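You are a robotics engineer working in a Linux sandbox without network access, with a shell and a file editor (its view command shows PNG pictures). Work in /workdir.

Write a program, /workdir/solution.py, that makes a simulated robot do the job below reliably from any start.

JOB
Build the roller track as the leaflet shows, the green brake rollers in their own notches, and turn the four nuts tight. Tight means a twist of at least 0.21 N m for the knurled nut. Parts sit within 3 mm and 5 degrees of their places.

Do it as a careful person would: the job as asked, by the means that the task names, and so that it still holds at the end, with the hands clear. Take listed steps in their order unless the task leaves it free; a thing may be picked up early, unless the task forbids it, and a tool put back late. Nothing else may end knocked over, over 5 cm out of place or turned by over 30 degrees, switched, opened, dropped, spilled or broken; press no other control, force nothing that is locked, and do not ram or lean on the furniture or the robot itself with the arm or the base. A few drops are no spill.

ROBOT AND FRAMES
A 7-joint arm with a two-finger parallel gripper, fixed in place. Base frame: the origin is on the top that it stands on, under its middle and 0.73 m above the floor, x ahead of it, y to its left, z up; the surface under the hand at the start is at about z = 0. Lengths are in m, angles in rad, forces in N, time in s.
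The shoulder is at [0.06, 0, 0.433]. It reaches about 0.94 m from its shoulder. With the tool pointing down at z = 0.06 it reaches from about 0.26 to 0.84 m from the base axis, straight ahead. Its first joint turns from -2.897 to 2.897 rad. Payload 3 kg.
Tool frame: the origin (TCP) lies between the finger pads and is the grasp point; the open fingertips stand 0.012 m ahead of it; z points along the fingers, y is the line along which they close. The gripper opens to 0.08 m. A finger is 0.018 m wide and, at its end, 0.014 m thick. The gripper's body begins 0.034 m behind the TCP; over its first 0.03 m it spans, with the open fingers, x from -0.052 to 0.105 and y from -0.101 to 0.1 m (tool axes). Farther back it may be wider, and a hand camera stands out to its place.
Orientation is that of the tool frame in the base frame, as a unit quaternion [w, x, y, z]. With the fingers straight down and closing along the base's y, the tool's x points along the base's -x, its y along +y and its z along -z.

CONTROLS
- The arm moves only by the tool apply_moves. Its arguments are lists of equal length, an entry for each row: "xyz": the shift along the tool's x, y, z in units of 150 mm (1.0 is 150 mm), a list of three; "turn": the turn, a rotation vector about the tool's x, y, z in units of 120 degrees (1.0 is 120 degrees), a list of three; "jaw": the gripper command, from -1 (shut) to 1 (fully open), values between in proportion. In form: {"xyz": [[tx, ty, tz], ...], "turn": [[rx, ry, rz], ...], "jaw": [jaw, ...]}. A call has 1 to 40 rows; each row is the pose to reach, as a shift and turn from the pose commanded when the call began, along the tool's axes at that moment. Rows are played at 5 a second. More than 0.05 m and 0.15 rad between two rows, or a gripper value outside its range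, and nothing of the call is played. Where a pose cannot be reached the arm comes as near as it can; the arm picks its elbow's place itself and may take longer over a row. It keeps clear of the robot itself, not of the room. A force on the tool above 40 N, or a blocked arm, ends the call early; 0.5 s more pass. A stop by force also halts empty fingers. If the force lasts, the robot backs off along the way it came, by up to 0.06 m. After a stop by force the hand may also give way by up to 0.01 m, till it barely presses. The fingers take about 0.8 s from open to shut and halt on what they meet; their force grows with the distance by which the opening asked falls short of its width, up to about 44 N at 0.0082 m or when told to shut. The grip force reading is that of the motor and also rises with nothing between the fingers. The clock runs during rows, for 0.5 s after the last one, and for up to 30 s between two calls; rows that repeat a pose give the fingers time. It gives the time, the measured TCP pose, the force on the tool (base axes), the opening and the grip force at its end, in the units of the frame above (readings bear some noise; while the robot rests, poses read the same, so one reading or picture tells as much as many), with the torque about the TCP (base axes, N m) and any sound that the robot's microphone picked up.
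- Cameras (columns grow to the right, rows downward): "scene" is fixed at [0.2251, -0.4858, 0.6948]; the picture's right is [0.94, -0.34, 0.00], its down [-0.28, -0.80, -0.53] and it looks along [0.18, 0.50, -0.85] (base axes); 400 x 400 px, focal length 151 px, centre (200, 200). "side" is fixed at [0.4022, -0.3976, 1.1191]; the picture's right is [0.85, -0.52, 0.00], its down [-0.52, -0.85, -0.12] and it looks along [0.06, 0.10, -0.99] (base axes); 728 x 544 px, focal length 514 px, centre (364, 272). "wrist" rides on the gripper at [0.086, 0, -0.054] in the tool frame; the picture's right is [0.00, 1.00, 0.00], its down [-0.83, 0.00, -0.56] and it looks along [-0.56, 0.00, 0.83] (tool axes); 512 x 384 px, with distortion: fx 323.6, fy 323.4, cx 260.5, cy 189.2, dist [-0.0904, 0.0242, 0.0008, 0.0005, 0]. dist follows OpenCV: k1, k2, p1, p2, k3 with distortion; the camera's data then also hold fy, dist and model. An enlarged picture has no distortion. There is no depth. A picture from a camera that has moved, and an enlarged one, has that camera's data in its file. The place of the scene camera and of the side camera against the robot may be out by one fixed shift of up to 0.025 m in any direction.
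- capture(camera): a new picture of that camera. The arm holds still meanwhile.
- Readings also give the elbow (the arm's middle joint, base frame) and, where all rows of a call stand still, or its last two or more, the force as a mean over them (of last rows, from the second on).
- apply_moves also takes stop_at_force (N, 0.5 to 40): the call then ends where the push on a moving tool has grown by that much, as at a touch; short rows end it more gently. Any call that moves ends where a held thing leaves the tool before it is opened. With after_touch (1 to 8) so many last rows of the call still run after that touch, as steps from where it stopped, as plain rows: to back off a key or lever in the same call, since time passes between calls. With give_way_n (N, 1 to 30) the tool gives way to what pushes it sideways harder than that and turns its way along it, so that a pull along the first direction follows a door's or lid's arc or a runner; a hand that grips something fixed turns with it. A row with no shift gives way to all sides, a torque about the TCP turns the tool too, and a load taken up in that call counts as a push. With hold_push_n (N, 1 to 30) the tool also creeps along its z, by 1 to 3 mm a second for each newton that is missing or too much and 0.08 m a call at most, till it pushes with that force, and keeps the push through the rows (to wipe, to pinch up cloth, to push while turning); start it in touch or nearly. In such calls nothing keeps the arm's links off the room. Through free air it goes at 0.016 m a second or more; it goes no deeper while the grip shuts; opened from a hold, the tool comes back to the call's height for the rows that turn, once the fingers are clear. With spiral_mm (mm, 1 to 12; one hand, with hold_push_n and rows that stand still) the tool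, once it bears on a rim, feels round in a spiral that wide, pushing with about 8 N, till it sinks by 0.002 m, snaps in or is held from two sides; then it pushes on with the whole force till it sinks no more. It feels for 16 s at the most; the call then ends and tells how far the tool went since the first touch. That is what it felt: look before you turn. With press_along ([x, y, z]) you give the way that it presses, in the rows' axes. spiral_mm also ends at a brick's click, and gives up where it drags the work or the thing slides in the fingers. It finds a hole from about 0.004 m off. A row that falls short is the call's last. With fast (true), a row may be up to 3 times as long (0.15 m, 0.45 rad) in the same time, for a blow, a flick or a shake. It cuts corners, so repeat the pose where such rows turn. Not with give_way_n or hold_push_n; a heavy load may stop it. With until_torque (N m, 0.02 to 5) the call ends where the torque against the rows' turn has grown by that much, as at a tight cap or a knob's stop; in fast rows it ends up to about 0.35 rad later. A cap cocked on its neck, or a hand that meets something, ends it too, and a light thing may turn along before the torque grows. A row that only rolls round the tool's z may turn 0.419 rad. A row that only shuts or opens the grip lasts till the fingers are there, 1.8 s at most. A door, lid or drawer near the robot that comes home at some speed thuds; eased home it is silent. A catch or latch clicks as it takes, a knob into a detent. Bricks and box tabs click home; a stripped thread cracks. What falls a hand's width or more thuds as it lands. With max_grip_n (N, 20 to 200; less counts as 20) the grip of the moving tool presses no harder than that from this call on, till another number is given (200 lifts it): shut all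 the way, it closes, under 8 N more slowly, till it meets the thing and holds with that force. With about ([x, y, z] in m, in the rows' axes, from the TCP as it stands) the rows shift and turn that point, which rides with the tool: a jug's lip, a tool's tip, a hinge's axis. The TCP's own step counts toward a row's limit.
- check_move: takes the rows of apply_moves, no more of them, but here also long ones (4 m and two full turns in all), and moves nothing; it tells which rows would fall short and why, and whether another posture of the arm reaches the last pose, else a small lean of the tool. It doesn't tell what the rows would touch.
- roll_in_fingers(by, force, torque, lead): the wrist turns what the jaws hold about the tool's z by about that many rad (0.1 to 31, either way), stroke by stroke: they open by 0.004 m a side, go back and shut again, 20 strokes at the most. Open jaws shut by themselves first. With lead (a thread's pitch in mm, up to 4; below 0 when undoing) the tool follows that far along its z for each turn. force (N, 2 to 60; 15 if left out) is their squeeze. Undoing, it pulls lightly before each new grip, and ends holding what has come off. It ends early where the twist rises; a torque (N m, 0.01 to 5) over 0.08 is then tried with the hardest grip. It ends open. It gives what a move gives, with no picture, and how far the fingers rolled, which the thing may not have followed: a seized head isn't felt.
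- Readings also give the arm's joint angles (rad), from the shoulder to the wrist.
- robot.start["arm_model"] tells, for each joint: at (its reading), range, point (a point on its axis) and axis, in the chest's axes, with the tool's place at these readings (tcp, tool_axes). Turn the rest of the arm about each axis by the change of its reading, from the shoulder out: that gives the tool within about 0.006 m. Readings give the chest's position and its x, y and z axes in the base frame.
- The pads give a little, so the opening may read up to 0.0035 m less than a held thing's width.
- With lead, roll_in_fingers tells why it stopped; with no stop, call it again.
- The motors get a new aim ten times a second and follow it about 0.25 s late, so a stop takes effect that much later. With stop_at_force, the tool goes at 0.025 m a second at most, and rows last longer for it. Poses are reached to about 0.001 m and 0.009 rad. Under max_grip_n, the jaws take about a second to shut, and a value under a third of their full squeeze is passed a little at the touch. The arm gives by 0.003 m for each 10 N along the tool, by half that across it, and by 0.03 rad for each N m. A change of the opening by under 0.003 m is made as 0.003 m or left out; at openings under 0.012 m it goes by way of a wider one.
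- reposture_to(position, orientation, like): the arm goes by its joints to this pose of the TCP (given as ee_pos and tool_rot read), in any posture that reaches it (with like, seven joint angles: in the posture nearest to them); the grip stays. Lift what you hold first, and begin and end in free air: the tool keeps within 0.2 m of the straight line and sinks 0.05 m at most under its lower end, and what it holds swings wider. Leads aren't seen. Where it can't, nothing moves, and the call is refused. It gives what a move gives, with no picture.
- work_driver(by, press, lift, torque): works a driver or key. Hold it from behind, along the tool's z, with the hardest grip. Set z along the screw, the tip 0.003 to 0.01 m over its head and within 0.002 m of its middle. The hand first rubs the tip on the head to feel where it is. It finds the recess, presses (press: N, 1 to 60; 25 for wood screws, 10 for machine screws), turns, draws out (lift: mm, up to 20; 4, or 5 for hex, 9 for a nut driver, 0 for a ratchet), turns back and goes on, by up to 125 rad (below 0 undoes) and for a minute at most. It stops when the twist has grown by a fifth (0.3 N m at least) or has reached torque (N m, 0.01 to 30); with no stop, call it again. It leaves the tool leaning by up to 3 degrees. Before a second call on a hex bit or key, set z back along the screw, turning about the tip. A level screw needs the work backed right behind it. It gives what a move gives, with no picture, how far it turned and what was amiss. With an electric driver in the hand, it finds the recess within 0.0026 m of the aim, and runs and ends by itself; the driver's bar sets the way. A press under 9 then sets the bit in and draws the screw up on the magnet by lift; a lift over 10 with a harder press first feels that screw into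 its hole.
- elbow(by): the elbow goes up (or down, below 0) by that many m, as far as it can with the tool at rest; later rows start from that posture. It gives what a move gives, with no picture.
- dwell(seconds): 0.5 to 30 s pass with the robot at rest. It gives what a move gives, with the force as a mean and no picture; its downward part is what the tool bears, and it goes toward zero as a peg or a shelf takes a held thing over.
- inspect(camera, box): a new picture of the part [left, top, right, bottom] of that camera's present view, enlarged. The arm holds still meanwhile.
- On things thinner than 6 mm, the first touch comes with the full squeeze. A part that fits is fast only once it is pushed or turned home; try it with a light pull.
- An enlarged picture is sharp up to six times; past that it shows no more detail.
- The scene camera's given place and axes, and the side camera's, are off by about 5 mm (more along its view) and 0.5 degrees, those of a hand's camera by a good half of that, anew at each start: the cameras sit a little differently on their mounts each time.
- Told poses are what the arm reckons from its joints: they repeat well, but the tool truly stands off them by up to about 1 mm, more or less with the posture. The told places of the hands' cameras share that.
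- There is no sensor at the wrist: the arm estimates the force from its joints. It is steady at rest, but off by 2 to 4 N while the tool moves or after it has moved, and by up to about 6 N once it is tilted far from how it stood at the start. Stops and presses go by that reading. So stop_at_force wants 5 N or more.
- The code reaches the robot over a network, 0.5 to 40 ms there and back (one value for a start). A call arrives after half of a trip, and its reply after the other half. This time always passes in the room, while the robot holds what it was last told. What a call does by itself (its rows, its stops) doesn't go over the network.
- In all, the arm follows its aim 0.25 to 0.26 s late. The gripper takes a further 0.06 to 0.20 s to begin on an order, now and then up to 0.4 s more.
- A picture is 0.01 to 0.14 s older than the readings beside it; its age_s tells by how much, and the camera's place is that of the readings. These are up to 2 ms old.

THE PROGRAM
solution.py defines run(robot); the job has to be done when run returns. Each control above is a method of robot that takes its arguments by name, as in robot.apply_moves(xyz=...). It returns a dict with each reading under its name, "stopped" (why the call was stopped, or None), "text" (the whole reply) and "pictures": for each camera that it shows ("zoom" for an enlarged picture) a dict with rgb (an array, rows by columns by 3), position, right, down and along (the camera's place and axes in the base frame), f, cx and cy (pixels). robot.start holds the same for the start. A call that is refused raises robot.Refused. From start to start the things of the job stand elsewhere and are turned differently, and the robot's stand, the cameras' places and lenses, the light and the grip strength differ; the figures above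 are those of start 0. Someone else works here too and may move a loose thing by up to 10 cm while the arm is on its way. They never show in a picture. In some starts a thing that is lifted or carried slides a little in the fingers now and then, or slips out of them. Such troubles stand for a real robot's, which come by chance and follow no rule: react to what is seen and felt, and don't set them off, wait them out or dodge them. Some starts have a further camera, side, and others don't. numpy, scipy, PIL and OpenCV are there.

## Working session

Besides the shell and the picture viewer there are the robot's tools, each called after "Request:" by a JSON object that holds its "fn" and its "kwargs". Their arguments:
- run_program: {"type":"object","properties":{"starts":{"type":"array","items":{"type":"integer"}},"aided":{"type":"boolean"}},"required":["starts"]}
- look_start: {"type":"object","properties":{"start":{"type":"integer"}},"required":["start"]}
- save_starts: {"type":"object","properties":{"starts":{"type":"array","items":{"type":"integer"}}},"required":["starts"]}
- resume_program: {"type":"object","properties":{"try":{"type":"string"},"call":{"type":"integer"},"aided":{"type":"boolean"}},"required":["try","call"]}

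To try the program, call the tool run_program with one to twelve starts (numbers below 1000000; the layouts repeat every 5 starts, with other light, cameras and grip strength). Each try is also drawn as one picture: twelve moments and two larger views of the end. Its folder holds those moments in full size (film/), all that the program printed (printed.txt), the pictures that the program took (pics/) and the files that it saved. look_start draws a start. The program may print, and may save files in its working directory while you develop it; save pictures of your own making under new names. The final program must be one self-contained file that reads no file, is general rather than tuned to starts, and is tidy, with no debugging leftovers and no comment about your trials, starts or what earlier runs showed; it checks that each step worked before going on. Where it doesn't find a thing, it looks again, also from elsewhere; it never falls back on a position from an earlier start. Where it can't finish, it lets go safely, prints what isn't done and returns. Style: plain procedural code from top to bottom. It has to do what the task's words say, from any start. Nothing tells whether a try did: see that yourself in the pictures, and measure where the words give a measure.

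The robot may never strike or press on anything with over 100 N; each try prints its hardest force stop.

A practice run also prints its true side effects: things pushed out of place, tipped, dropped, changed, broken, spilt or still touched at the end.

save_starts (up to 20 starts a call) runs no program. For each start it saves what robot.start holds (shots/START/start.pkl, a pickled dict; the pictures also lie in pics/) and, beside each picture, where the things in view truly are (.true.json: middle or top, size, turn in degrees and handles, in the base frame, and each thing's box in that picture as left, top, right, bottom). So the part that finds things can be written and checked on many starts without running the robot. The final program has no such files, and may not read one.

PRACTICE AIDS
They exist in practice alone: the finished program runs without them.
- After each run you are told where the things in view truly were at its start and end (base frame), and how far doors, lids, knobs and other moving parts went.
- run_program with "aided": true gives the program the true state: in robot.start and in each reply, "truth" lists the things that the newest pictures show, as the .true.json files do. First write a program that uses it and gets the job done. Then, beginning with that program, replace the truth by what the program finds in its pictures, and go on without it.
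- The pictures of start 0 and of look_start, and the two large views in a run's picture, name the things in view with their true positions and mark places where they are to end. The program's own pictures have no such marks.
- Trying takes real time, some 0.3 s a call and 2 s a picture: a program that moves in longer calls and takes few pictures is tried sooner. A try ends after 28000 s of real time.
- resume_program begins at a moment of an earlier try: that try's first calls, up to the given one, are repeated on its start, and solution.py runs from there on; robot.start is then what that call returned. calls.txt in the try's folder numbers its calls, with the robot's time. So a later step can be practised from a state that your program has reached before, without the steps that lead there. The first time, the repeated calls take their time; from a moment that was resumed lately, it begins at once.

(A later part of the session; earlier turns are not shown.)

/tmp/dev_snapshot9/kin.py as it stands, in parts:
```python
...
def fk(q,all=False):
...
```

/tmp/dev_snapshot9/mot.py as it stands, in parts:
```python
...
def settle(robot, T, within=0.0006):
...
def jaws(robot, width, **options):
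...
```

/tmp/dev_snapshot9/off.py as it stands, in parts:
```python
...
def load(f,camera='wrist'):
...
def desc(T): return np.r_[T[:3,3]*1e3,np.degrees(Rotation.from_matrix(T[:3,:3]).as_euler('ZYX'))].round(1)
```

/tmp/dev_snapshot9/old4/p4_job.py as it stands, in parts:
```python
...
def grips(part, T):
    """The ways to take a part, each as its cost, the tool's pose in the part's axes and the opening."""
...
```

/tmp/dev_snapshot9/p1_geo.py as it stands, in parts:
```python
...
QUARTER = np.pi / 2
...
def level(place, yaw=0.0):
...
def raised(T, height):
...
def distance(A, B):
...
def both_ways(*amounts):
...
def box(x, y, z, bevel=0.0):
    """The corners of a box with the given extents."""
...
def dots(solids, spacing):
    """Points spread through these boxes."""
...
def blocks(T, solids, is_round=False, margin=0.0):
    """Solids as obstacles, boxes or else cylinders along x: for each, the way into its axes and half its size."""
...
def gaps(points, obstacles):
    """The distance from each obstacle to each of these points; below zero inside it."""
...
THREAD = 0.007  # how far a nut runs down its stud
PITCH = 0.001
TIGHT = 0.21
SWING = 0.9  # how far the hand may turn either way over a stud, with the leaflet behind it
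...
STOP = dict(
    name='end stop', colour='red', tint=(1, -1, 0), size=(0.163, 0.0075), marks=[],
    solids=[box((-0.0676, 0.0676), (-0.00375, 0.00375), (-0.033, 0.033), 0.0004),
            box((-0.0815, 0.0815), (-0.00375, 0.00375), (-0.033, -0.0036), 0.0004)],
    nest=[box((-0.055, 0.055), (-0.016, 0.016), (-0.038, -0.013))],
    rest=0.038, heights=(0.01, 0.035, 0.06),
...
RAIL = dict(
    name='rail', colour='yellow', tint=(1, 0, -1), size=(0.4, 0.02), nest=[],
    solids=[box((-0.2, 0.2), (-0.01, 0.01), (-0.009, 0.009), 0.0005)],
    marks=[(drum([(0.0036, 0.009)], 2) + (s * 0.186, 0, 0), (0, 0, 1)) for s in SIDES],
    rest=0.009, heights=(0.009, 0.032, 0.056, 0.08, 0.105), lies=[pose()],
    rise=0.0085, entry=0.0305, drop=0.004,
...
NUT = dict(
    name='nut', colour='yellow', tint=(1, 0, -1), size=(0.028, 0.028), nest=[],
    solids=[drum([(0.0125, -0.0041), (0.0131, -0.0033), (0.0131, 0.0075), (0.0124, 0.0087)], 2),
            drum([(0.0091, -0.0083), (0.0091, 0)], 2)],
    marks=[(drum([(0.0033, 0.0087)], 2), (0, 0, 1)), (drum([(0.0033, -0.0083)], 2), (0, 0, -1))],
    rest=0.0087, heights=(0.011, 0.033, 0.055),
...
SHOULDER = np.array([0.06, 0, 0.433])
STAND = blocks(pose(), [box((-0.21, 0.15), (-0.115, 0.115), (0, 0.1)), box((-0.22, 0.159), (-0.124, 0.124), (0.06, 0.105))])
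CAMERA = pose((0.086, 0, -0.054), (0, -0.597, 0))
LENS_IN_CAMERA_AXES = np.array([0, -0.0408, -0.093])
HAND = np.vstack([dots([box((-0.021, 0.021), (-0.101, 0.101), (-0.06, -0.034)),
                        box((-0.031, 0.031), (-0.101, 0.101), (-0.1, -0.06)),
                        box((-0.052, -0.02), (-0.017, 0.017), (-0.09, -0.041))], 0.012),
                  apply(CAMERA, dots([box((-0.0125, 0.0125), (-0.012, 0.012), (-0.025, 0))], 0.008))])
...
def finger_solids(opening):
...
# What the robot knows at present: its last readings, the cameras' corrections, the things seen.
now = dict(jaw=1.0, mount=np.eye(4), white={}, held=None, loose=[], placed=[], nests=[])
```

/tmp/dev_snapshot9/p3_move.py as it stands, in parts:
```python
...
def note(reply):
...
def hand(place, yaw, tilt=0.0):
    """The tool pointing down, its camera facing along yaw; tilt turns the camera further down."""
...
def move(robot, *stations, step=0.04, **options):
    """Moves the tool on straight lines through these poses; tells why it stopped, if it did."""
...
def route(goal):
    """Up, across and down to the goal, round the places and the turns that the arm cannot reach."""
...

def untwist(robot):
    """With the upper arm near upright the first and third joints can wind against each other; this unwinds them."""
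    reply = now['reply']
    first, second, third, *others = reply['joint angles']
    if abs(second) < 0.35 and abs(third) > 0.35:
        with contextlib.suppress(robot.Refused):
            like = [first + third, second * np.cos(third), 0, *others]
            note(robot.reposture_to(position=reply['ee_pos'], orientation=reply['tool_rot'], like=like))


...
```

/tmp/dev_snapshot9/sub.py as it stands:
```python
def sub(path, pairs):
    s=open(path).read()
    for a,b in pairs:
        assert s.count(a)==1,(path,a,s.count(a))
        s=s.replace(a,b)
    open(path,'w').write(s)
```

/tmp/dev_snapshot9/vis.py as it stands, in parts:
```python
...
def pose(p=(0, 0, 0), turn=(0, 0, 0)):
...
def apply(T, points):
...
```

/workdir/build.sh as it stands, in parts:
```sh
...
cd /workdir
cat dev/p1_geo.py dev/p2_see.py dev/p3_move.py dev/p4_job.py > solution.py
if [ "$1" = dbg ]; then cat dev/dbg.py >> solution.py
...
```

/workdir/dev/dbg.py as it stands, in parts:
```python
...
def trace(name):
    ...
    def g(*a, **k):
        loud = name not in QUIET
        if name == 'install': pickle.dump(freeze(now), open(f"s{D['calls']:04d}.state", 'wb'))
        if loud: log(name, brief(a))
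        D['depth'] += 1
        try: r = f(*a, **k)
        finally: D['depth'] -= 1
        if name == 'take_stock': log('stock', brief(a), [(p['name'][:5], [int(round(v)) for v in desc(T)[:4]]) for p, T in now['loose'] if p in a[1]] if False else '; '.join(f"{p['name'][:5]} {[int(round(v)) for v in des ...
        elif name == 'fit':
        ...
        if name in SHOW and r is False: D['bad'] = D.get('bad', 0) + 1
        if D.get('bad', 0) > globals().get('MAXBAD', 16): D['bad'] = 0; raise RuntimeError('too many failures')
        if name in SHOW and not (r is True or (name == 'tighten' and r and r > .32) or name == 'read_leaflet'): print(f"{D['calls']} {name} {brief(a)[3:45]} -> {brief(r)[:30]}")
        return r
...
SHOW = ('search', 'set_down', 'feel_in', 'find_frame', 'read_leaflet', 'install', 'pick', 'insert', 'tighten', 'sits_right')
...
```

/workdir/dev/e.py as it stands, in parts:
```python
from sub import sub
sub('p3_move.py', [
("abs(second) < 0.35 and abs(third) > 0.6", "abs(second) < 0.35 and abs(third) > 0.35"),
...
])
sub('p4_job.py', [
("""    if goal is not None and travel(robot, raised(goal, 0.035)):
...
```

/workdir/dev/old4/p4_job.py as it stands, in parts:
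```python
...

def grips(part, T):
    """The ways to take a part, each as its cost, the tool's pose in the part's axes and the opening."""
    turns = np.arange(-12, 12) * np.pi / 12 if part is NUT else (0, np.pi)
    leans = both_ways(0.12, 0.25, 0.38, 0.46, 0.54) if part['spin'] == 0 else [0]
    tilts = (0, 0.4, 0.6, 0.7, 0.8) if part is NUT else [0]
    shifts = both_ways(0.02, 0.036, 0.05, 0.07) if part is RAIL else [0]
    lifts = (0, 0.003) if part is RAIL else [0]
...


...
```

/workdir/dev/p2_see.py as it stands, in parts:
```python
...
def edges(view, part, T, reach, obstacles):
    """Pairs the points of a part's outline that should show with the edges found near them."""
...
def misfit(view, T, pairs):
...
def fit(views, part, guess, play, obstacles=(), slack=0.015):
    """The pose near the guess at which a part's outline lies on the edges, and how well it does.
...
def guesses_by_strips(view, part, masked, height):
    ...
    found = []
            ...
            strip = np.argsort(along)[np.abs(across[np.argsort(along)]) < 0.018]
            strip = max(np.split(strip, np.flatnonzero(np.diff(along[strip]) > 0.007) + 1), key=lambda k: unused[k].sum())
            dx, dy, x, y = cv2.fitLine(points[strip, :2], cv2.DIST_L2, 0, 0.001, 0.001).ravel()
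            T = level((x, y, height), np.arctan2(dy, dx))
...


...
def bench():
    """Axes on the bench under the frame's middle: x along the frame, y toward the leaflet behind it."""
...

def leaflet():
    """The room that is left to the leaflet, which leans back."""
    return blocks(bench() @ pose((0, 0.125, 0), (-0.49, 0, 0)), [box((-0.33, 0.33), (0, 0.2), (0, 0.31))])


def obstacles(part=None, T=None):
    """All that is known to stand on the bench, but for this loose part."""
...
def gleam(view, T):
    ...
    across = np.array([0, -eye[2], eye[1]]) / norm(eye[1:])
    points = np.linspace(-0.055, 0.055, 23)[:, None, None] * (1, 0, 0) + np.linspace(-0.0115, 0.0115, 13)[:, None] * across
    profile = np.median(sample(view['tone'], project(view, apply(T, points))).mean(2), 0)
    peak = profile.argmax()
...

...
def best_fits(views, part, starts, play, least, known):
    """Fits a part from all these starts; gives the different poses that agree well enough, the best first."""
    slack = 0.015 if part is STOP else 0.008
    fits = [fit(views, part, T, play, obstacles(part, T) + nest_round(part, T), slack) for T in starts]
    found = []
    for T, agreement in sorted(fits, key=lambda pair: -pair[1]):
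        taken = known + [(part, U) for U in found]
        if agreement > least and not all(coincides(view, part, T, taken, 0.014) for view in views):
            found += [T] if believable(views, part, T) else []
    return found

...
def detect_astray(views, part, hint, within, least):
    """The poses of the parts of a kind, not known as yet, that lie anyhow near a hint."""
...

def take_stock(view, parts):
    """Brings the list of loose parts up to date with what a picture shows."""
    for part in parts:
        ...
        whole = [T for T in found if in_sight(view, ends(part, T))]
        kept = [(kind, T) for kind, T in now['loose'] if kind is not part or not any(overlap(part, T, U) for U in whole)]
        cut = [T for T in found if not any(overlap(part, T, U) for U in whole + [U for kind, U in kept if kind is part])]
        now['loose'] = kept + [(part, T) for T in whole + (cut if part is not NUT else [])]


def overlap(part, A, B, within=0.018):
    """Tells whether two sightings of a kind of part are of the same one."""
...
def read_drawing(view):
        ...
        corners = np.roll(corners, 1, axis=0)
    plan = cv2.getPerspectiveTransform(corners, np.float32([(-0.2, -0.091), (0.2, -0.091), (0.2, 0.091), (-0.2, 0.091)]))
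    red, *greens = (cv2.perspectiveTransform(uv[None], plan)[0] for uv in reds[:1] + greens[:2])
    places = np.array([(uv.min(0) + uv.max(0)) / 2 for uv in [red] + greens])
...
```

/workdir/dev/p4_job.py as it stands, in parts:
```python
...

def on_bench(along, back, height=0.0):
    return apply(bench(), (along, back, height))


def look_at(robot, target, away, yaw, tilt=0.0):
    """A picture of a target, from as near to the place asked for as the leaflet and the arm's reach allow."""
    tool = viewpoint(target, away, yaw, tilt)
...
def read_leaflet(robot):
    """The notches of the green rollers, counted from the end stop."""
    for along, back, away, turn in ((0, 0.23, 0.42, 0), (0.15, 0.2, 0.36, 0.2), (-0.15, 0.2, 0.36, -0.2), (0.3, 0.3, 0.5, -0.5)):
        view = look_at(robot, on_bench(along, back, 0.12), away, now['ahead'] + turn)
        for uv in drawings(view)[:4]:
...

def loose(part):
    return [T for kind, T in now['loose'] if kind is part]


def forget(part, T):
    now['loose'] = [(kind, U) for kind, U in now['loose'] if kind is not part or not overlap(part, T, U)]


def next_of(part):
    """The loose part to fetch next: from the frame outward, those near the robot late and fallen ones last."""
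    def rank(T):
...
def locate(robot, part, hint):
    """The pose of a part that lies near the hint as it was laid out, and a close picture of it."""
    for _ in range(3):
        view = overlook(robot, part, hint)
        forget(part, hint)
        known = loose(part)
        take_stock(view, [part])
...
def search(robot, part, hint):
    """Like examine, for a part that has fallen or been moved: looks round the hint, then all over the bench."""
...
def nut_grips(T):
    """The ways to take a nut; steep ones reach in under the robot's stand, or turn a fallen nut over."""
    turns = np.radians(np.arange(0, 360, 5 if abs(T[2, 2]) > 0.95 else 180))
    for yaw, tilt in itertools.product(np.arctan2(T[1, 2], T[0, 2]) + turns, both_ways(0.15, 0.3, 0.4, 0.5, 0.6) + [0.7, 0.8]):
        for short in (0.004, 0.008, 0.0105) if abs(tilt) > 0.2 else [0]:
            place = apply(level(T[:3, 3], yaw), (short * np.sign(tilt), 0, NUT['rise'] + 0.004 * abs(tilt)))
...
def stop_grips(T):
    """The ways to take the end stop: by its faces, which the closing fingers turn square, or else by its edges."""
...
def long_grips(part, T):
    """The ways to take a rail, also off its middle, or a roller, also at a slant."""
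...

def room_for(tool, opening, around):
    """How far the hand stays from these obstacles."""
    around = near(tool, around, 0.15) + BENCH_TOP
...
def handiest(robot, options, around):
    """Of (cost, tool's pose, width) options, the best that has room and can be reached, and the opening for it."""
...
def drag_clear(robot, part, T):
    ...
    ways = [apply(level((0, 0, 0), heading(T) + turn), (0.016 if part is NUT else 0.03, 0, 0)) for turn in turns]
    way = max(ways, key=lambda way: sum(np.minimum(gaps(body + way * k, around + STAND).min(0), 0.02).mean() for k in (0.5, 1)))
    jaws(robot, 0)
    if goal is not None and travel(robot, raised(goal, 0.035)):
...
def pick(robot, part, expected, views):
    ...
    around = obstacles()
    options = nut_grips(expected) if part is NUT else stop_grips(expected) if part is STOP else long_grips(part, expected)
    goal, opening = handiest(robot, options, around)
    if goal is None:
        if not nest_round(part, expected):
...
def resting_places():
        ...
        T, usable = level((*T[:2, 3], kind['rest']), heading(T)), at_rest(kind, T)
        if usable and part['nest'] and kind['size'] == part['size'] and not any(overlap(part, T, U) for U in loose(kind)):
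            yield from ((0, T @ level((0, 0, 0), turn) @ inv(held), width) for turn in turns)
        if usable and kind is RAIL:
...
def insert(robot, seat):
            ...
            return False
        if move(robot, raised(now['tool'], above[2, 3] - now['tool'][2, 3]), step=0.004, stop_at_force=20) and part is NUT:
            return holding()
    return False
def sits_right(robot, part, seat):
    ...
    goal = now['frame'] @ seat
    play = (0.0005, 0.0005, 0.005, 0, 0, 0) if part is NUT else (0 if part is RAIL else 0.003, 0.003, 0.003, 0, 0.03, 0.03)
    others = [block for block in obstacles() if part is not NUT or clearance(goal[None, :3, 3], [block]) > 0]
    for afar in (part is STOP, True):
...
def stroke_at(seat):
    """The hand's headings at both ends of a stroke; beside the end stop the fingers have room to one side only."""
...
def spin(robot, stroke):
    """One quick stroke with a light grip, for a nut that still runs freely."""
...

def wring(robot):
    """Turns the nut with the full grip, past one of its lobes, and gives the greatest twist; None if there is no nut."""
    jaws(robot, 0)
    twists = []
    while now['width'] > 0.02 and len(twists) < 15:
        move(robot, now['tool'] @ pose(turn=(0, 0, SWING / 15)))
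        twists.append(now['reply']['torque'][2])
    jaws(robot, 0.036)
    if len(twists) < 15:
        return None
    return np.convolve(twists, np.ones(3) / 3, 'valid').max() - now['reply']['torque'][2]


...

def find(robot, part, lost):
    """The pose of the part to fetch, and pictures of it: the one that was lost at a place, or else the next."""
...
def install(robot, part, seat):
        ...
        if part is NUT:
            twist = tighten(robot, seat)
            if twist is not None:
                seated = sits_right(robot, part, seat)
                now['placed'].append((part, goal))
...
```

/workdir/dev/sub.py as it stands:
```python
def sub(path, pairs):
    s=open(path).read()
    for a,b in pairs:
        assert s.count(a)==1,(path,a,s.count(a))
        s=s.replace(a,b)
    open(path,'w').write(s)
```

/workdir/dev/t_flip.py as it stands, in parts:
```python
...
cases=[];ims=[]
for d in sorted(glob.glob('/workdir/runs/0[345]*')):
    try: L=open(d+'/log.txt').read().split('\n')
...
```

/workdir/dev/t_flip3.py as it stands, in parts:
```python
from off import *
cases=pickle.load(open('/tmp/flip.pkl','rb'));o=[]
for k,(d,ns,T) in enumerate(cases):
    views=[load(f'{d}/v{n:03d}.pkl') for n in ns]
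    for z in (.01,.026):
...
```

```bash
cd /workdir/dev; cat kin.py | head -60; cat off.py | head -40
```

```text
import numpy as np, pickle
from scipy.spatial.transform import Rotation as Rot
from scipy.optimize import least_squares
s=pickle.load(open('/workdir/shots/0/start.pkl','rb'))
M=s['arm_model']; CH=np.array(s['chest position'])
AT=np.array(M['at']);PT=np.array(M['point'])+CH;AX=np.array(M['axis']);AX/=np.linalg.norm(AX,axis=1)[:,None]
RNG=np.array(M['range']);TCP=np.array(M['tcp'])+CH;TR=np.array(M['tool_axes']).T
def fk(q,all=False):
    R=np.eye(3);t=np.zeros(3);pts=[]
    Rs=Rot.from_rotvec(AX*(np.array(q)-AT)[:,None]).as_matrix()
    for i in range(7):
        pts.append(R@PT[i]+t)
        t=t+R@(PT[i]-Rs[i]@PT[i]);R=R@Rs[i]
    if all: return R@TCP+t,R@TR,np.array(pts)
    return R@TCP+t,R@TR
def ik(p,R,q0,w=1e-3):
    q0=np.clip(q0,RNG[:,0]+1e-3,RNG[:,1]-1e-3)
    def f(q):
        a,B=fk(q);return np.r_[a-p,0.3*Rot.from_matrix(R.T@B).as_rotvec(),w*(q-q0)]
    r=least_squares(f,q0,bounds=(RNG[:,0],RNG[:,1]))
    return r.x,np.linalg.norm(r.fun[:6])
import sys,pickle,time,glob
sys.path.insert(0,'/workdir/dev')
from mont import mont
for f in ('p1_geo','p2_see','p3_move','p4_job'):
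    try: exec(open(f'/workdir/dev/{f}.py').read())
    except FileNotFoundError: pass
np.set_printoptions(precision=4,suppress=True,linewidth=170)
PARTS={p['name']:p for p in (STEEL,GREEN,STOP,RAIL,NUT)}
def thaw(o):
    if isinstance(o, tuple) and len(o) == 2 and isinstance(o[0], str) and o[0] == 'PART': return PARTS[o[1]]
    if isinstance(o, dict): return {k: thaw(v) for k, v in o.items()}
    if isinstance(o, (list, tuple)): return type(o)(thaw(v) for v in o)
    return o
def load(f,camera='wrist'):
    p=pickle.load(open(f,'rb'));st=p['state'];w,x,y,z=st['tool_rot']
    now['tool']=pose(st['ee_pos'],Rotation.from_quat([x,y,z,w]).as_rotvec());now['width']=st['width']
    if 'now' in p: now.update(thaw(p['now']))
    v=as_view(p,p.get('which',camera));v['truth']=p.get('truth');v['tool']=now['tool'];v['raw']=p
    return v
def canvas(v): return np.ascontiguousarray(np.clip(v['rgb'][...,::-1],0,255).astype(np.uint8))
def draw(im,v,part,T,col=(0,255,0),dots=False):
    for s in part['solids']+[m for m,_ in part['marks']]:
        h=silhouette(v,inv(v['camera'])@T,s)
        if h is not None: cv2.polylines(im,[np.round(h[1]*8).astype(np.int32)],True,col,1,cv2.LINE_AA,3)
    if dots:
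        P=edges(v,part,T,3,[])
        for u in P[1][P[3]]: cv2.circle(im,tuple(np.round(u*8).astype(int)),6,(0,0,255),-1,cv2.LINE_AA,3)
    return im
def desc(T): return np.r_[T[:3,3]*1e3,np.degrees(Rotation.from_matrix(T[:3,:3]).as_euler('ZYX'))].round(1)
```

```bash
cd /workdir/dev; python3 - <<'E'
from off import *
import kin
def path(q0,q1):
    o=[]
    for t in np.linspace(0,1,9):
        p,R=kin.fk(np.array(q0)*(1-t)+np.array(q1)*t);T=np.eye(4);T[:3,:3]=R;T[:3,3]=p
        H=apply(T,np.vstack([HAND,dots(finger_solids(.08),.01)]))
        print((p*1e3).round(), 'low',round(H[:,2].min()*1e3),'ymax',round(H[:,1].max()*1e3),'tilt',round(np.degrees(np.arccos(-R[2,2]))))
path([-0.76,0.66,-0.3,2.01,-2.78,-0.52,0.25],[-1.27,0.36,0.22,2.59,-0.38,0.2,-2.26])
E
grep -h "\. \(apply\|repos\).* q \[" ../runs/05[02]*/log.txt | python3 -c "
import sys,re
import collections
c=collections.Counter()
for l in sys.stdin:
    q=eval(re.search(r'q (\[[^\]]*\])',l).group(1))
    if abs(q[4])>1.3: c[(round(q[4],1),q[5])]+=1
print(sorted(c.items()))
"; grep -h "^clock" ../runs/0[45]*/printed.txt | awk '{print $(NF-1)}' | sort | tail -12
```

```text
[ 298. -353.  133.] low 121 ymax -301 tilt 0
[ 343. -339.  131.] low 110 ymax -285 tilt 9
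[ 378. -341.  136.] low 110 ymax -282 tilt 16
[ 399. -353.  144.] low 115 ymax -287 tilt 20
[ 403. -369.  150.] low 122 ymax -299 tilt 20
[ 392. -381.  152.] low 127 ymax -310 tilt 19
[ 368. -386.  149.] low 128 ymax -316 tilt 14
[ 336. -377.  143.] low 127 ymax -314 tilt 8
[ 303. -355.  136.] low 123 ymax -302 tilt 1
[((-2.2, 1.2), 1), ((-2.1, 1.2), 1), ((-1.9, -0.0), 1), ((-1.8, 0.0), 1), ((-1.8, 0.1), 2), ((-1.8, 0.2), 6), ((-1.8, 0.3), 6), ((-1.7, -0.1), 1), ((-1.7, 0.2), 1), ((-1.6, 0.3), 6), ((-1.6, 0.8), 1), ((-1.5, 0.1), 1), ((-1.5, 0.2), 9), ((-1.5, 0.3), 3), ((-1.5, 0.9), 1), ((-1.4, 0.1), 1), ((-1.4, 0.7), 1), ((-1.4, 0.8), 1), ((-1.4, 1.1), 41), ((1.6, 0.5), 1), ((1.7, 0.5), 1), ((1.8, 0.2), 1), ((1.9, 0.2), 1), ((1.9, 0.5), 2)]
(1.93,
(1.944,
(2.033,
(2.035,
(2.056,
(2.19,
(2.314,
(2.878,
j5
j5
j5
j5
```

```bash
cd /workdir/dev; python3 - <<'E'
from sub import sub
sub('p3_move.py',[('''    for _ in range(3):
        move(robot, *route(goal))
''','''    for _ in range(3):
        unflip(robot)
        move(robot, *route(goal))
'''),('''def untwist(robot):
    """With the upper arm near upright the first and third joints can wind against each other; this unwinds them."""
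    reply = now['reply']
    first, second, third, *others = reply['joint angles']
    if abs(second) < 0.35 and abs(third) > 0.35:
        with contextlib.suppress(robot.Refused):
            like = [first + third, second * np.cos(third), 0, *others]
            note(robot.reposture_to(position=reply['ee_pos'], orientation=reply['tool_rot'], like=like))
''','''def reposture(robot, like):
    reply = now['reply']
    with contextlib.suppress(robot.Refused):
        note(robot.reposture_to(position=reply['ee_pos'], orientation=reply['tool_rot'], like=like))


def untwist(robot):
    """With the upper arm near upright the first and third joints can wind against each other; this unwinds them."""
    first, second, third, *others = now['reply']['joint angles']
    if abs(second) < 0.35 and abs(third) > 0.35:
        reposture(robot, [first + third, second * np.cos(third), 0, *others])


def unflip(robot):
    """A tilted hand can swing the wrist over, which shortens the reach; this swings it back, in open air."""
    *_, fifth, sixth, _ = now['reply']['joint angles']
    if abs(fifth) > 2 and sixth < 0:
        move(robot, *route(hand(on_bench(-0.15, -0.15, 0.2), now['ahead'] - QUARTER)))
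        first, second, third, fourth, fifth, sixth, seventh = now['reply']['joint angles']
        reposture(robot, [first + third, second, 0, fourth, 0, abs(sixth), seventh + fifth])
''')])
sub('p4_job.py',[('''def on_bench(along, back, height=0.0):
    return apply(bench(), (along, back, height))


''','')])
sub('p2_see.py',[('''def leaflet():
''','''def on_bench(along, back, height=0.0):
    return apply(bench(), (along, back, height))


def leaflet():
''')])
E
grep -n "detect_astray\|examine" ../runs/055_start5/log.txt | sed -n '/\[ 91[0-9]/,/\[ 94[0-9]/p' | cut -c1-220; sed -i 's/runs\/0\[345\]\*/runs\/0[345]*/' t_flip.py; time python3 t_flip.py
```

```text
1105:[ 912 1189.9]    detect_astray ((view56), nut, [268.1, -410.0, 33.0, 0.0, 0.0, 0.0], 1.5, 0.35)
1106:[ 912 1189.9]    <- detect_astray ([267.3, -421.0, 32.1, -90.6, 21.7, 179.8])
1107:[ 912 1189.9]    examine (, nut, [267.3, -421.0, 32.1, -90.6, 21.7, 179.8])
1114:[ 918 1196.0]     detect_astray ((view57, view58, view59), nut, [267.3, -421.0, 32.1, -90.6, 21.7, 179.8], 0.057, 0.45)
1115:[ 918 1196.0]     <- detect_astray ([266.9, -408.4, 11.8, -47.0, 7.8, -172.4])
1116:[ 918 1196.0]    <- examine ([266.9, -408.4, 11.8, -47.0, 7.8, -172.4], (view57, view58, view59))
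1140:[ 934 1229.6]    detect_astray ((view61), nut, [263.3, -410.4, 33.0, 0.0, 0.0, 0.0], 1.5, 0.35)
1141:[ 934 1229.6]    <- detect_astray ([260.9, -406.4, 13.9, 1.5, 86.6, -1.5])
1142:[ 934 1229.6]    examine (, nut, [260.9, -406.4, 13.9, 1.5, 86.6, -1.5])
1149:[ 940 1235.8]     detect_astray ((view62, view63, view64), nut, [260.9, -406.4, 13.9, 1.5, 86.6, -1.5], 0.057, 0.45)
84
real	0m1.933s
user	0m1.902s
sys	0m0.162s
```

View /workdir/v/a.png

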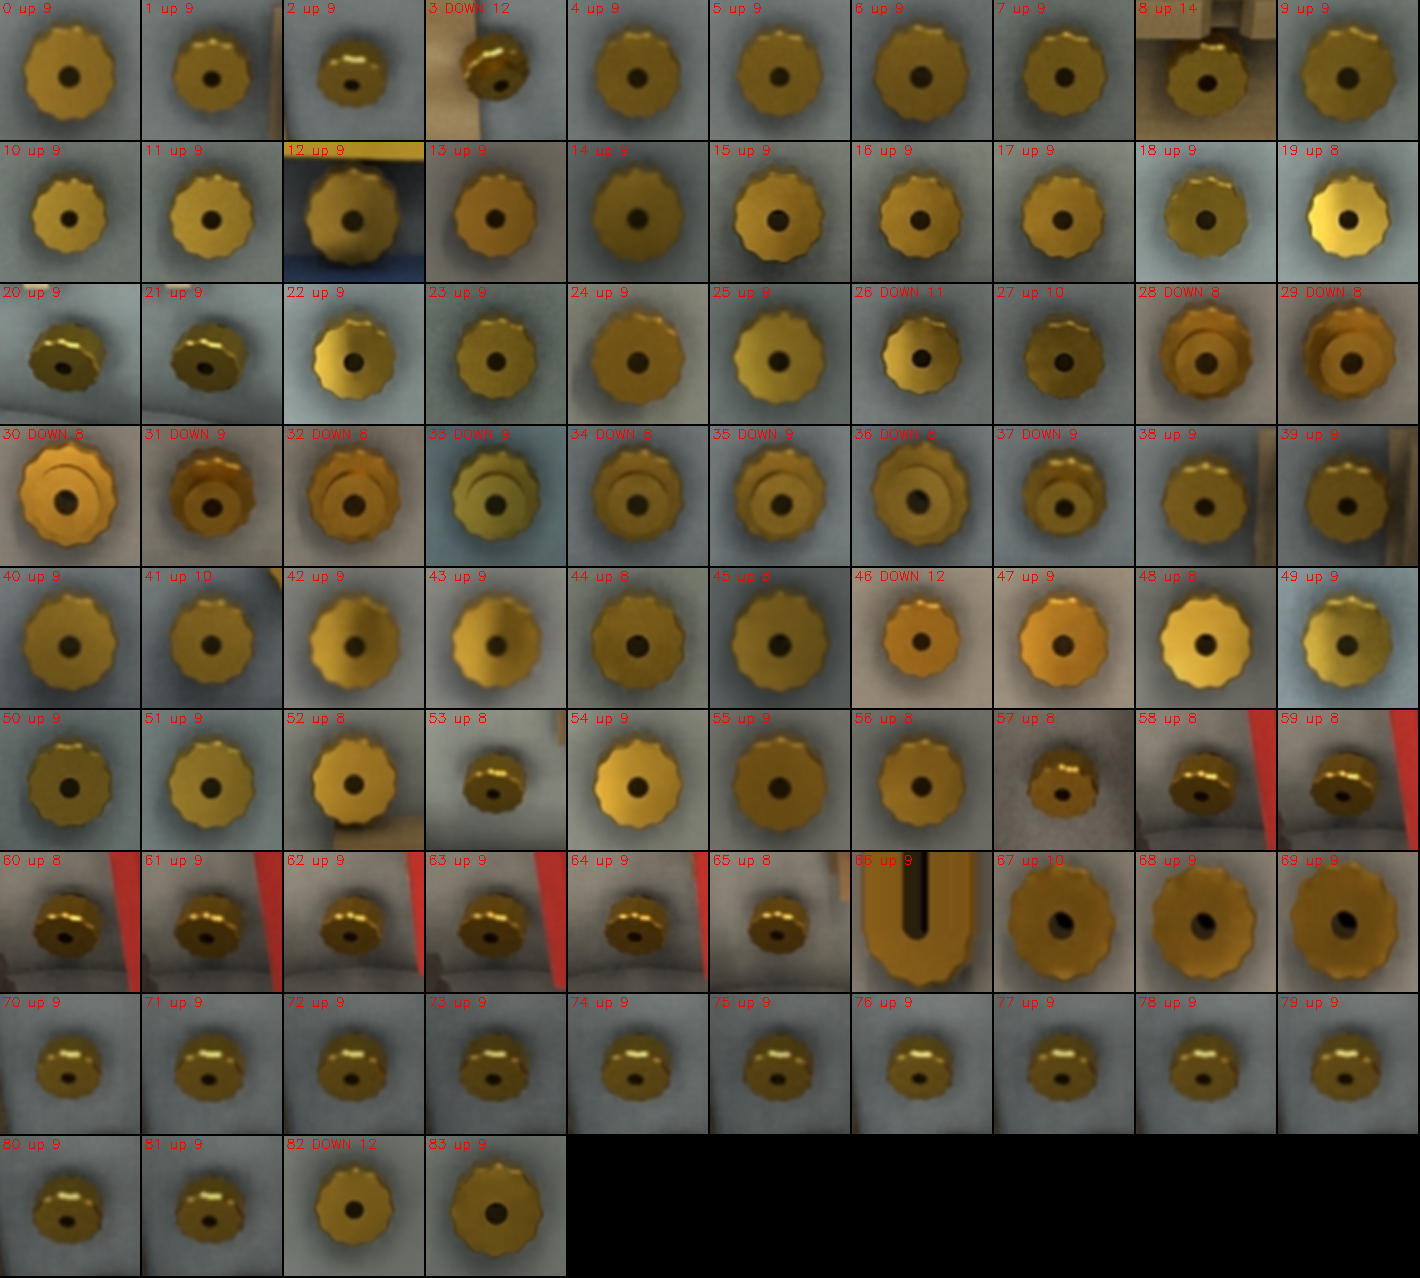

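```bash
cd /workdir/dev; cat > t_flip2.py <<'E'
from off import *
cases=pickle.load(open('/tmp/flip.pkl','rb'))
def soft(views,T):
    o=[]
    for v in views:
        r=misfit(v,T,edges(v,NUT,T,3,obstacles(NUT,T)));r=r-np.median(r[np.abs(r)<5]) if (np.abs(r)<5).any() else r
        o.append(np.mean(1/(1+(r/.6)**2)) if len(r) else 0)
    return np.mean(o)
M=[]
for k,(d,ns,T) in enumerate(cases):
    if k==66: continue
    views=[load(f'{d}/v{n:03d}.pkl') for n in ns]
    now['nests']=now.get('nests',[])
    R=[]
    for S in [T]+[level(T[:3,3])@lie for lie in NUT['lies'][:2]]+[level(T[:3,3]+(0,0,.003))@lie@pose(turn=(.1,.1,0)) for lie in NUT['lies'][:2]]:
        U,ag=fit(views,NUT,S,NUT['stray'],obstacles(NUT,T),.008)
        tilt=np.arccos(min(1,abs(U[2,2])))
        R.append((U[2,2]>0,ag,ag-.5*tilt,ag-tilt,soft(views,U),soft(views,U)-.5*tilt))
    R=np.array(R);up=R[:,0]>0
    m=(R[up,1:].max(0)-R[~up,1:].max(0))*(-1 if k==3 or 28<=k<=37 else 1)
    M.append(m)
    if m.min()<.05: print(k,d[-11:],m.round(2))
M=np.array(M);print(M.min(0),np.percentile(M,10,axis=0),np.median(M,0))
E
time python3 t_flip2.py
```

```text
26 050_start46 [0.02 0.07 0.12 0.14 0.19]
46 052_start48 [-0.02  0.05  0.11  0.16  0.21]
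63 /055_start1 [0.03 0.16 0.27 0.14 0.26]
64 /055_start1 [0.04 0.14 0.22 0.11 0.2 ]
68 /055_start1 [0.04 0.07 0.1  0.1  0.13]
82 /055_start5 [-0.02  0.03  0.08  0.13  0.17]
[-0.017   0.0339  0.0543  0.0822  0.1166] [0.0639 0.1284 0.1774 0.1234 0.1714] [0.1148 0.1775 0.252  0.1572 0.2187]
real	0m59.907s
user	0m59.787s
sys	0m0.228s
```

```bash
cd /workdir/dev; python3 - <<'E'
from sub import sub
sub('p2_see.py',[('''    """Fits a part from all these starts; gives the different poses that agree well enough, the best first."""
''','''    """Fits a part from all these starts; gives the different poses that agree well enough, the best first.

    A nut's outline also fits it upside down at a slight tilt, so a tilt counts against a nut's pose.
    """
    def doubt(fitted):
        T, agreement = fitted
        return (np.arccos(np.clip(np.abs(T[2, :3]).max(), 0.99, 1)) if part is NUT else 0) - agreement

'''),("sorted(fits, key=lambda pair: -pair[1]):","sorted(fits, key=doubt):")])
sub('p4_job.py',[('''def wring(robot):
    """Turns the nut with the full grip, past one of its lobes, and gives the greatest twist; None if there is no nut."""
    jaws(robot, 0)
    twists = []
    while now['width'] > 0.02 and len(twists) < 15:
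        move(robot, now['tool'] @ pose(turn=(0, 0, SWING / 15)))
        twists.append(now['reply']['torque'][2])
    jaws(robot, 0.036)
    if len(twists) < 15:
        return None
    return np.convolve(twists, np.ones(3) / 3, 'valid').max() - now['reply']['torque'][2]
''','''def wring(robot):
    """Turns the nut in small steps with the full grip, and gives the greatest twist; None if there is no nut."""
    jaws(robot, 0)
    there, twists = now['width'] > 0.02, []
    for _ in range(15 if there else 0):
        move(robot, now['tool'] @ pose(turn=(0, 0, SWING / 15)))
        twists.append(now['reply']['torque'][2])
    jaws(robot, 0.036)
    return np.convolve(twists, np.ones(3) / 3, 'valid').max() - now['reply']['torque'][2] if there else None
''')])
E
cat > t_flip3.py <<'E'
from off import *
cases=pickle.load(open('/tmp/flip.pkl','rb'))
for k in (3,8,26,28,31,35,46,63,68,82):
    d,ns,T=cases[k]
    views=[load(f'{d}/v{n:03d}.pkl') for n in ns]
    f=detect_astray(views,NUT,T,.057,.45)
    print(k,[desc(U) for U in f])
E
time python3 t_flip3.py; grep -n "wring\|tighten" ../runs/055_start5/log.txt | sed -n 7,16p | cut -c1-100; ../lg 055_start5 300 322 150 | cut -c1-120
```

```text
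3 [array([  48.1, -212.4,   12. ,  -46.8,  -13.4, -168.8])]
8 [array([ 170.6, -259.5,   14. ,  109.4,   -0.3,   -0. ])]
26 [array([ 381.9, -413. ,    8.2,  159. ,   -2.3,   -2.2])]
28 [array([ 377.6, -356.8,    8.5, -180. ,    0.5, -179.5])]
31 [array([ 377.7, -357.2,    9.2,  -75.9,   -2.3,  179.2])]
35 [array([ 558.2, -359.1,    8.7, -180. ,    0.2, -179.7])]
46 [array([ 190. , -388.8,    8.9,  107.7,   -3.6,   -0.7])]
63 [array([  -2. , -150.5,    8.6,   97.9,   -1.9,    0.4])]
68 [array([ 317.4, -414.7,    8.7,   84.2,   -1.5,    1.2])]
82 [array([ 267.1, -408.3,    9.1,  132.5,   -3.4,   -4.2])]
269:[ 174  284.3]   tighten (, [-186.0, -81.0, 71.0, 0.0, 0.0, 0.0])
322:[ 226  399.8]    wring ()
340:[ 243  412.5]    <- wring 0.28
351:[ 253  427.4]    wring ()
369:[ 270  440.2]    <- wring 0.1933
376:[ 276  451.6]    wring ()
394:[ 293  464.6]    <- wring 0.3233
397:[ 295  466.7]   <- tighten 0.3233
402:[ 299  470.5]   wring ()
420:[ 316  483.3]   <- wring 0.4967
[ 300 471.6] . apply 1 [287.0,-285.9,78.9,140.8,0.1,-0.0] w 0.0267 F [-0.2,3.2,2.3] M -0.1 G 21.0
[ 301 472.3] . apply 1 [287.2,-286.1,78.9,137.5,0.1,0.1] w 0.0264 F [0.4,-1.8,-1.4] M -0.01 G 21.2
[ 302 473.1] . apply 1 [286.8,-285.6,78.9,134.2,0.3,0.2] w 0.0257 F [2.2,-0.7,1.9] M 0.05 G 21.5
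[ 303 473.8] . apply 1 [287.3,-286.0,78.9,131.2,0.2,0.2] w 0.026 F [-1.4,-2.4,-1.6] M 0.46 G 20.8
[ 304 474.5] . apply 1 [287.1,-285.8,78.9,128.2,0.4,0.2] w 0.0264 F [0.0,-4.1,-1.9] M 0.34 G 21.0
[ 305 475.2] . apply 1 [287.3,-285.9,78.9,124.5,0.1,0.2] w 0.027 F [-1.0,-0.6,-0.4] M 0.39 G 20.6
[ 306 475.9] . apply 1 [287.2,-285.7,78.9,120.9,0.1,0.2] w 0.0273 F [0.4,1.6,-0.1] M 0.34 G 20.3
[ 307 476.7] . apply 1 [287.3,-285.8,78.9,117.5,0.1,0.2] w 0.0276 F [-0.1,1.6,-1.9] M 0.23 G 20.5
[ 308 477.4] . apply 1 [287.3,-285.7,78.9,114.0,0.2,0.1] w 0.0276 F [1.2,0.1,-2.8] M 0.2 G 21.7
[ 309 478.1] . apply 1 [287.2,-285.4,78.6,110.4,0.2,0.1] w 0.0276 F [1.0,1.7,-1.9] M 0.16 G 21.2
[ 310 478.8] . apply 1 [287.3,-285.4,78.6,106.8,0.1,0.2] w 0.0276 F [0.9,0.3,-2.7] M 0.18 G 21.2
[ 311 479.6] . apply 1 [287.4,-285.4,78.6,103.1,0.1,0.2] w 0.0273 F [2.5,-0.3,-2.1] M 0.13 G 21.0
[ 312 480.3] . apply 1 [287.4,-285.3,78.6,99.9,0.1,0.2] w 0.027 F [-0.6,0.2,-0.9] M 0.07 G 21.0
[ 313 481.0] . apply 1 [287.5,-285.4,78.6,96.3,0.2,0.3] w 0.0267 F [2.2,0.2,-0.6] M 0.06 G 21.2
[ 314 481.7] . apply 1 [287.6,-285.5,78.6,92.9,0.2,0.2] w 0.0264 F [-0.7,-0.3,0.7] M -0.07 G 21.3
[ 315 482.4] . apply 1 [287.6,-285.6,78.6,89.4,0.2,0.2] w 0.0257 F [0.1,1.0,-1.8] M -0.24 G 22.0
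[ 316 483.3] . apply 1 [287.6,-285.6,78.5,89.4,0.2,0.2] w 0.0357 F [1.0,0.8,-3.2] M -0.1 G 0.0
[ 316 483.3] <- wring 0.4967
[ 317 483.3] view 34 wrist
[ 318 485.3] . apply 7 [287.3,-285.4,79.0,141.2,-0.1,-0.1] w 0.0357 F [1.2,0.6,-4.3] M 0.12 G 0.1 q [-1.2,0.5,0.1,2.6,-1
[ 318 485.3] wring ()
[ 319 486.4] . apply 1 [287.0,-285.8,79.1,140.8,-0.1,0.0] w 0.0267 F [0.7,1.0,-2.0] M -0.09 G 20.8
[ 320 487.1] . apply 1 [286.8,-285.7,79.5,137.9,0.0,0.0] w 0.0264 F [0.0,2.2,-2.4] M 0.14 G 20.6
[ 321 487.9] . apply 1 [286.8,-285.6,79.5,134.4,0.0,0.1] w 0.0257 F [-0.7,1.5,0.0] M -0.07 G 20.8
[ 322 488.6] . apply 1 [286.8,-285.5,79.5,131.8,0.2,0.1] w 0.026 F [0.7,2.4,-2.4] M 0.38 G 21.4
real	0m54.769s
user	0m54.880s
sys	0m0.080s
```

```bash
cd /workdir/dev; python3 - <<'E'
s=open('p4_job.py').read()
a=s.index('def wring(robot):'); b=s.index('def find(robot, part, lost):')
new='''def wring(robot):
    """Turns the gripped nut in small steps and lets go of it; gives the greatest twist that it took."""
    twists = []
    for _ in range(15):
        move(robot, now['tool'] @ pose(turn=(0, 0, SWING / 15)))
        twists.append(now['reply']['torque'][2])
    jaws(robot, 0.036)
    return np.convolve(twists, np.ones(3) / 3, 'valid').max() - now['reply']['torque'][2]


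def centred(robot, goal):
    """Brings the open fingers back round the nut for the next stroke."""
    move(robot, goal)
    if distance(now['tool'], goal) > 0.002:
        settle(robot, goal)
    return distance(now['tool'], goal) < 0.004


def tighten(robot, seat):
    """Runs a nut down its stud, then wrings it with the full grip till the twist is well past what is asked.

    Tells whether the fingers found a nut there, and the twist reached.
    """
    first, last = stroke_at(seat)
    start = hand(apply(now['frame'] @ seat, (0, 0, 0.008)), first)
    now['held'], there, twist = None, True, 0.0
    jaws(robot, 0.036)
    for turns in [THREAD / PITCH] + [0.5] * 8:
        for _ in np.arange(0, 2 * np.pi * turns, first - last):
            if centred(robot, start):
                spin(robot, first - last)
        if centred(robot, start) and settle(robot, start):
            jaws(robot, 0)
            there = now['width'] > 0.02
            twist = max(twist, wring(robot)) if there else 0.0
        if not there or twist > 1.5 * TIGHT:
            break
    jaws(robot, 0.036)
    move(robot, raised(now['tool'], 0.03), step=0.015)
    jaws(robot, 0.08)
    return there, twist


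'''
s=s[:a]+new+s[b:]
open('p4_job.py','w').write(s)
from sub import sub
sub('p4_job.py',[('''            twist = tighten(robot, seat)
            if twist is not None:
''','''            there, twist = tighten(robot, seat)
            if there:
''')])
sub('dbg.py',[("(name == 'tighten' and r and r > .32)","(name == 'tighten' and r[1] > .315)"),("if name in SHOW and not (r is True or","if name in SHOW and not (r is True or r is np.True_ or"),("MAXBAD', 16","MAXBAD', 40")])
E
cd ..; ./build.sh; awk 'length>120{print FILENAME":"FNR": "length}' dev/p?_*.py
```

```text
dev/p1_geo.py:212: 124
dev/p2_see.py:284: 122
dev/p2_see.py:394: 123
dev/p2_see.py:482: 121
dev/p2_see.py:483: 121
dev/p2_see.py:515: 121
dev/p4_job.py:53: 129
dev/p4_job.py:167: 127
dev/p4_job.py:243: 128
dev/p4_job.py:254: 122
dev/p4_job.py:319: 122
dev/p4_job.py:412: 123
dev/p4_job.py:420: 123
```

```bash
cd /workdir/dev; python3 - <<'E'
from sub import sub
sub('p1_geo.py',[('''STAND = blocks(pose(), [box((-0.21, 0.15), (-0.115, 0.115), (0, 0.1)), box((-0.22, 0.159), (-0.124, 0.124), (0.06, 0.105))])
''','''STAND = blocks(pose(), [box((-0.21, 0.15), (-0.115, 0.115), (0, 0.1)),
                        box((-0.22, 0.159), (-0.124, 0.124), (0.06, 0.105))])
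'''),("placed=[], nests=[])\n\n\n","placed=[], nests=[])\n")])
sub('p2_see.py',[('''            strip = max(np.split(strip, np.flatnonzero(np.diff(along[strip]) > 0.007) + 1), key=lambda k: unused[k].sum())
''','''            pieces = np.split(strip, np.flatnonzero(np.diff(along[strip]) > 0.007) + 1)
            strip = max(pieces, key=lambda piece: unused[piece].sum())
'''),('''    points = np.linspace(-0.055, 0.055, 23)[:, None, None] * (1, 0, 0) + np.linspace(-0.0115, 0.0115, 13)[:, None] * across
''','''    axis = np.linspace(-0.055, 0.055, 23)[:, None, None] * (1, 0, 0)
    points = axis + np.linspace(-0.0115, 0.0115, 13)[:, None] * across
'''),('''        kept = [(kind, T) for kind, T in now['loose'] if kind is not part or not any(overlap(part, T, U) for U in whole)]
        cut = [T for T in found if not any(overlap(part, T, U) for U in whole + [U for kind, U in kept if kind is part])]
        now['loose'] = kept + [(part, T) for T in whole + (cut if part is not NUT else [])]
''','''        for T in whole:
            forget(part, T)
        cut = [T for T in found if part is not NUT and not any(overlap(part, T, U) for U in whole + loose(part))]
        now['loose'] += [(part, T) for T in whole + cut]
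'''),('''def take_stock(view, parts):
''','''def loose(part):
    return [T for kind, T in now['loose'] if kind is part]


def forget(part, T):
    now['loose'] = [(kind, U) for kind, U in now['loose'] if kind is not part or not overlap(part, T, U)]


def take_stock(view, parts):
'''),('''    plan = cv2.getPerspectiveTransform(corners, np.float32([(-0.2, -0.091), (0.2, -0.091), (0.2, 0.091), (-0.2, 0.091)]))
''','''    plan = cv2.getPerspectiveTransform(corners, np.float32([(-1, -1), (1, -1), (1, 1), (-1, 1)]) * np.float32((0.2, 0.091)))
''')])
sub('p2_see.py',[('''    plan = cv2.getPerspectiveTransform(corners, np.float32([(-1, -1), (1, -1), (1, 1), (-1, 1)]) * np.float32((0.2, 0.091)))
''','''    true_corners = np.float32([(-0.2, -0.091), (0.2, -0.091), (0.2, 0.091), (-0.2, 0.091)])
    plan = cv2.getPerspectiveTransform(corners, true_corners)
''')])
sub('p4_job.py',[('''def loose(part):
    return [T for kind, T in now['loose'] if kind is part]


def forget(part, T):
    now['loose'] = [(kind, U) for kind, U in now['loose'] if kind is not part or not overlap(part, T, U)]


''',''),
('''    for along, back, away, turn in ((0, 0.23, 0.42, 0), (0.15, 0.2, 0.36, 0.2), (-0.15, 0.2, 0.36, -0.2), (0.3, 0.3, 0.5, -0.5)):
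''','''    places = (0, 0.23, 0.42, 0), (0.15, 0.2, 0.36, 0.2), (-0.15, 0.2, 0.36, -0.2), (0.3, 0.3, 0.5, -0.5)
    for along, back, away, turn in places:
'''),
('''    for yaw, tilt in itertools.product(np.arctan2(T[1, 2], T[0, 2]) + turns, both_ways(0.15, 0.3, 0.4, 0.5, 0.6) + [0.7, 0.8]):
''','''    tilts = both_ways(0.15, 0.3, 0.4, 0.5, 0.6) + [0.7, 0.8]
    for yaw, tilt in itertools.product(np.arctan2(T[1, 2], T[0, 2]) + turns, tilts):
'''),
('''    way = max(ways, key=lambda way: sum(np.minimum(gaps(body + way * k, around + STAND).min(0), 0.02).mean() for k in (0.5, 1)))
''','''    paths = [np.vstack([body + way / 2, body + way]) for way in ways]
    way = ways[np.argmax([np.minimum(gaps(path, around + STAND).min(0), 0.02).mean() for path in paths])]
'''),
('''    options = nut_grips(expected) if part is NUT else stop_grips(expected) if part is STOP else long_grips(part, expected)
    goal, opening = handiest(robot, options, around)
''','''    goal, opening = handiest(robot, grips(part, expected), around)
'''),
('''def room_for(tool, opening, around):
''','''def grips(part, T):
    return nut_grips(T) if part is NUT else stop_grips(T) if part is STOP else long_grips(part, T)


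def room_for(tool, opening, around):
'''),
('''        if usable and part['nest'] and kind['size'] == part['size'] and not any(overlap(part, T, U) for U in loose(kind)):
''','''        empty = not any(overlap(part, T, U) for U in loose(kind))
        if usable and empty and part['nest'] and kind['size'] == part['size']:
'''),
('''        if move(robot, raised(now['tool'], above[2, 3] - now['tool'][2, 3]), step=0.004, stop_at_force=20) and part is NUT:
''','''        caught = move(robot, raised(now['tool'], above[2, 3] - now['tool'][2, 3]), step=0.004, stop_at_force=20)
        if caught and part is NUT:
'''),
('''    play = (0.0005, 0.0005, 0.005, 0, 0, 0) if part is NUT else (0 if part is RAIL else 0.003, 0.003, 0.003, 0, 0.03, 0.03)
''','''    along = 0 if part is RAIL else 0.003
    play = (0.0005, 0.0005, 0.005, 0, 0, 0) if part is NUT else (along, 0.003, 0.003, 0, 0.03, 0.03)
''')])
E
cd ..; ./build.sh; awk 'length>120{print FILENAME":"FNR": "length}' dev/p?_*.py; sed -n 228,242p solution.py; ./build.sh dbg
```

```text
dev/p1_geo.py:212: 124
dev/p2_see.py:284: 122
dev/p2_see.py:394: 123
dev/p2_see.py:482: 121
dev/p2_see.py:483: 121
dev/p2_see.py:515: 121
dev/p4_job.py:53: 129
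dev/p4_job.py:167: 127
dev/p4_job.py:243: 128
dev/p4_job.py:254: 122
dev/p4_job.py:319: 122
dev/p4_job.py:412: 123
dev/p4_job.py:420: 123


def is_roller(part):
    return part is STEEL or part is GREEN


# What the robot knows at present: its last readings, the cameras' corrections, the things seen.
now = dict(jaw=1.0, mount=np.eye(4), white={}, held=None, loose=[], placed=[], nests=[])


# ---------------------------------------------------------------- seeing

def as_view(shot, camera):
    u, _, vt = np.linalg.svd(np.c_[shot['right'], shot['down'], shot['along']])
    told = np.eye(4)Traceback (most recent call last):
  File "<stdin>", line 2, in <module>
  File "/workdir/dev/sub.py", line 4, in sub
    assert s.count(a)==1,(path,a,s.count(a))
           ^^^^^^^^^^^^^
AssertionError: ('p1_geo.py', 'placed=[], nests=[])\n\n\n', 0)
```

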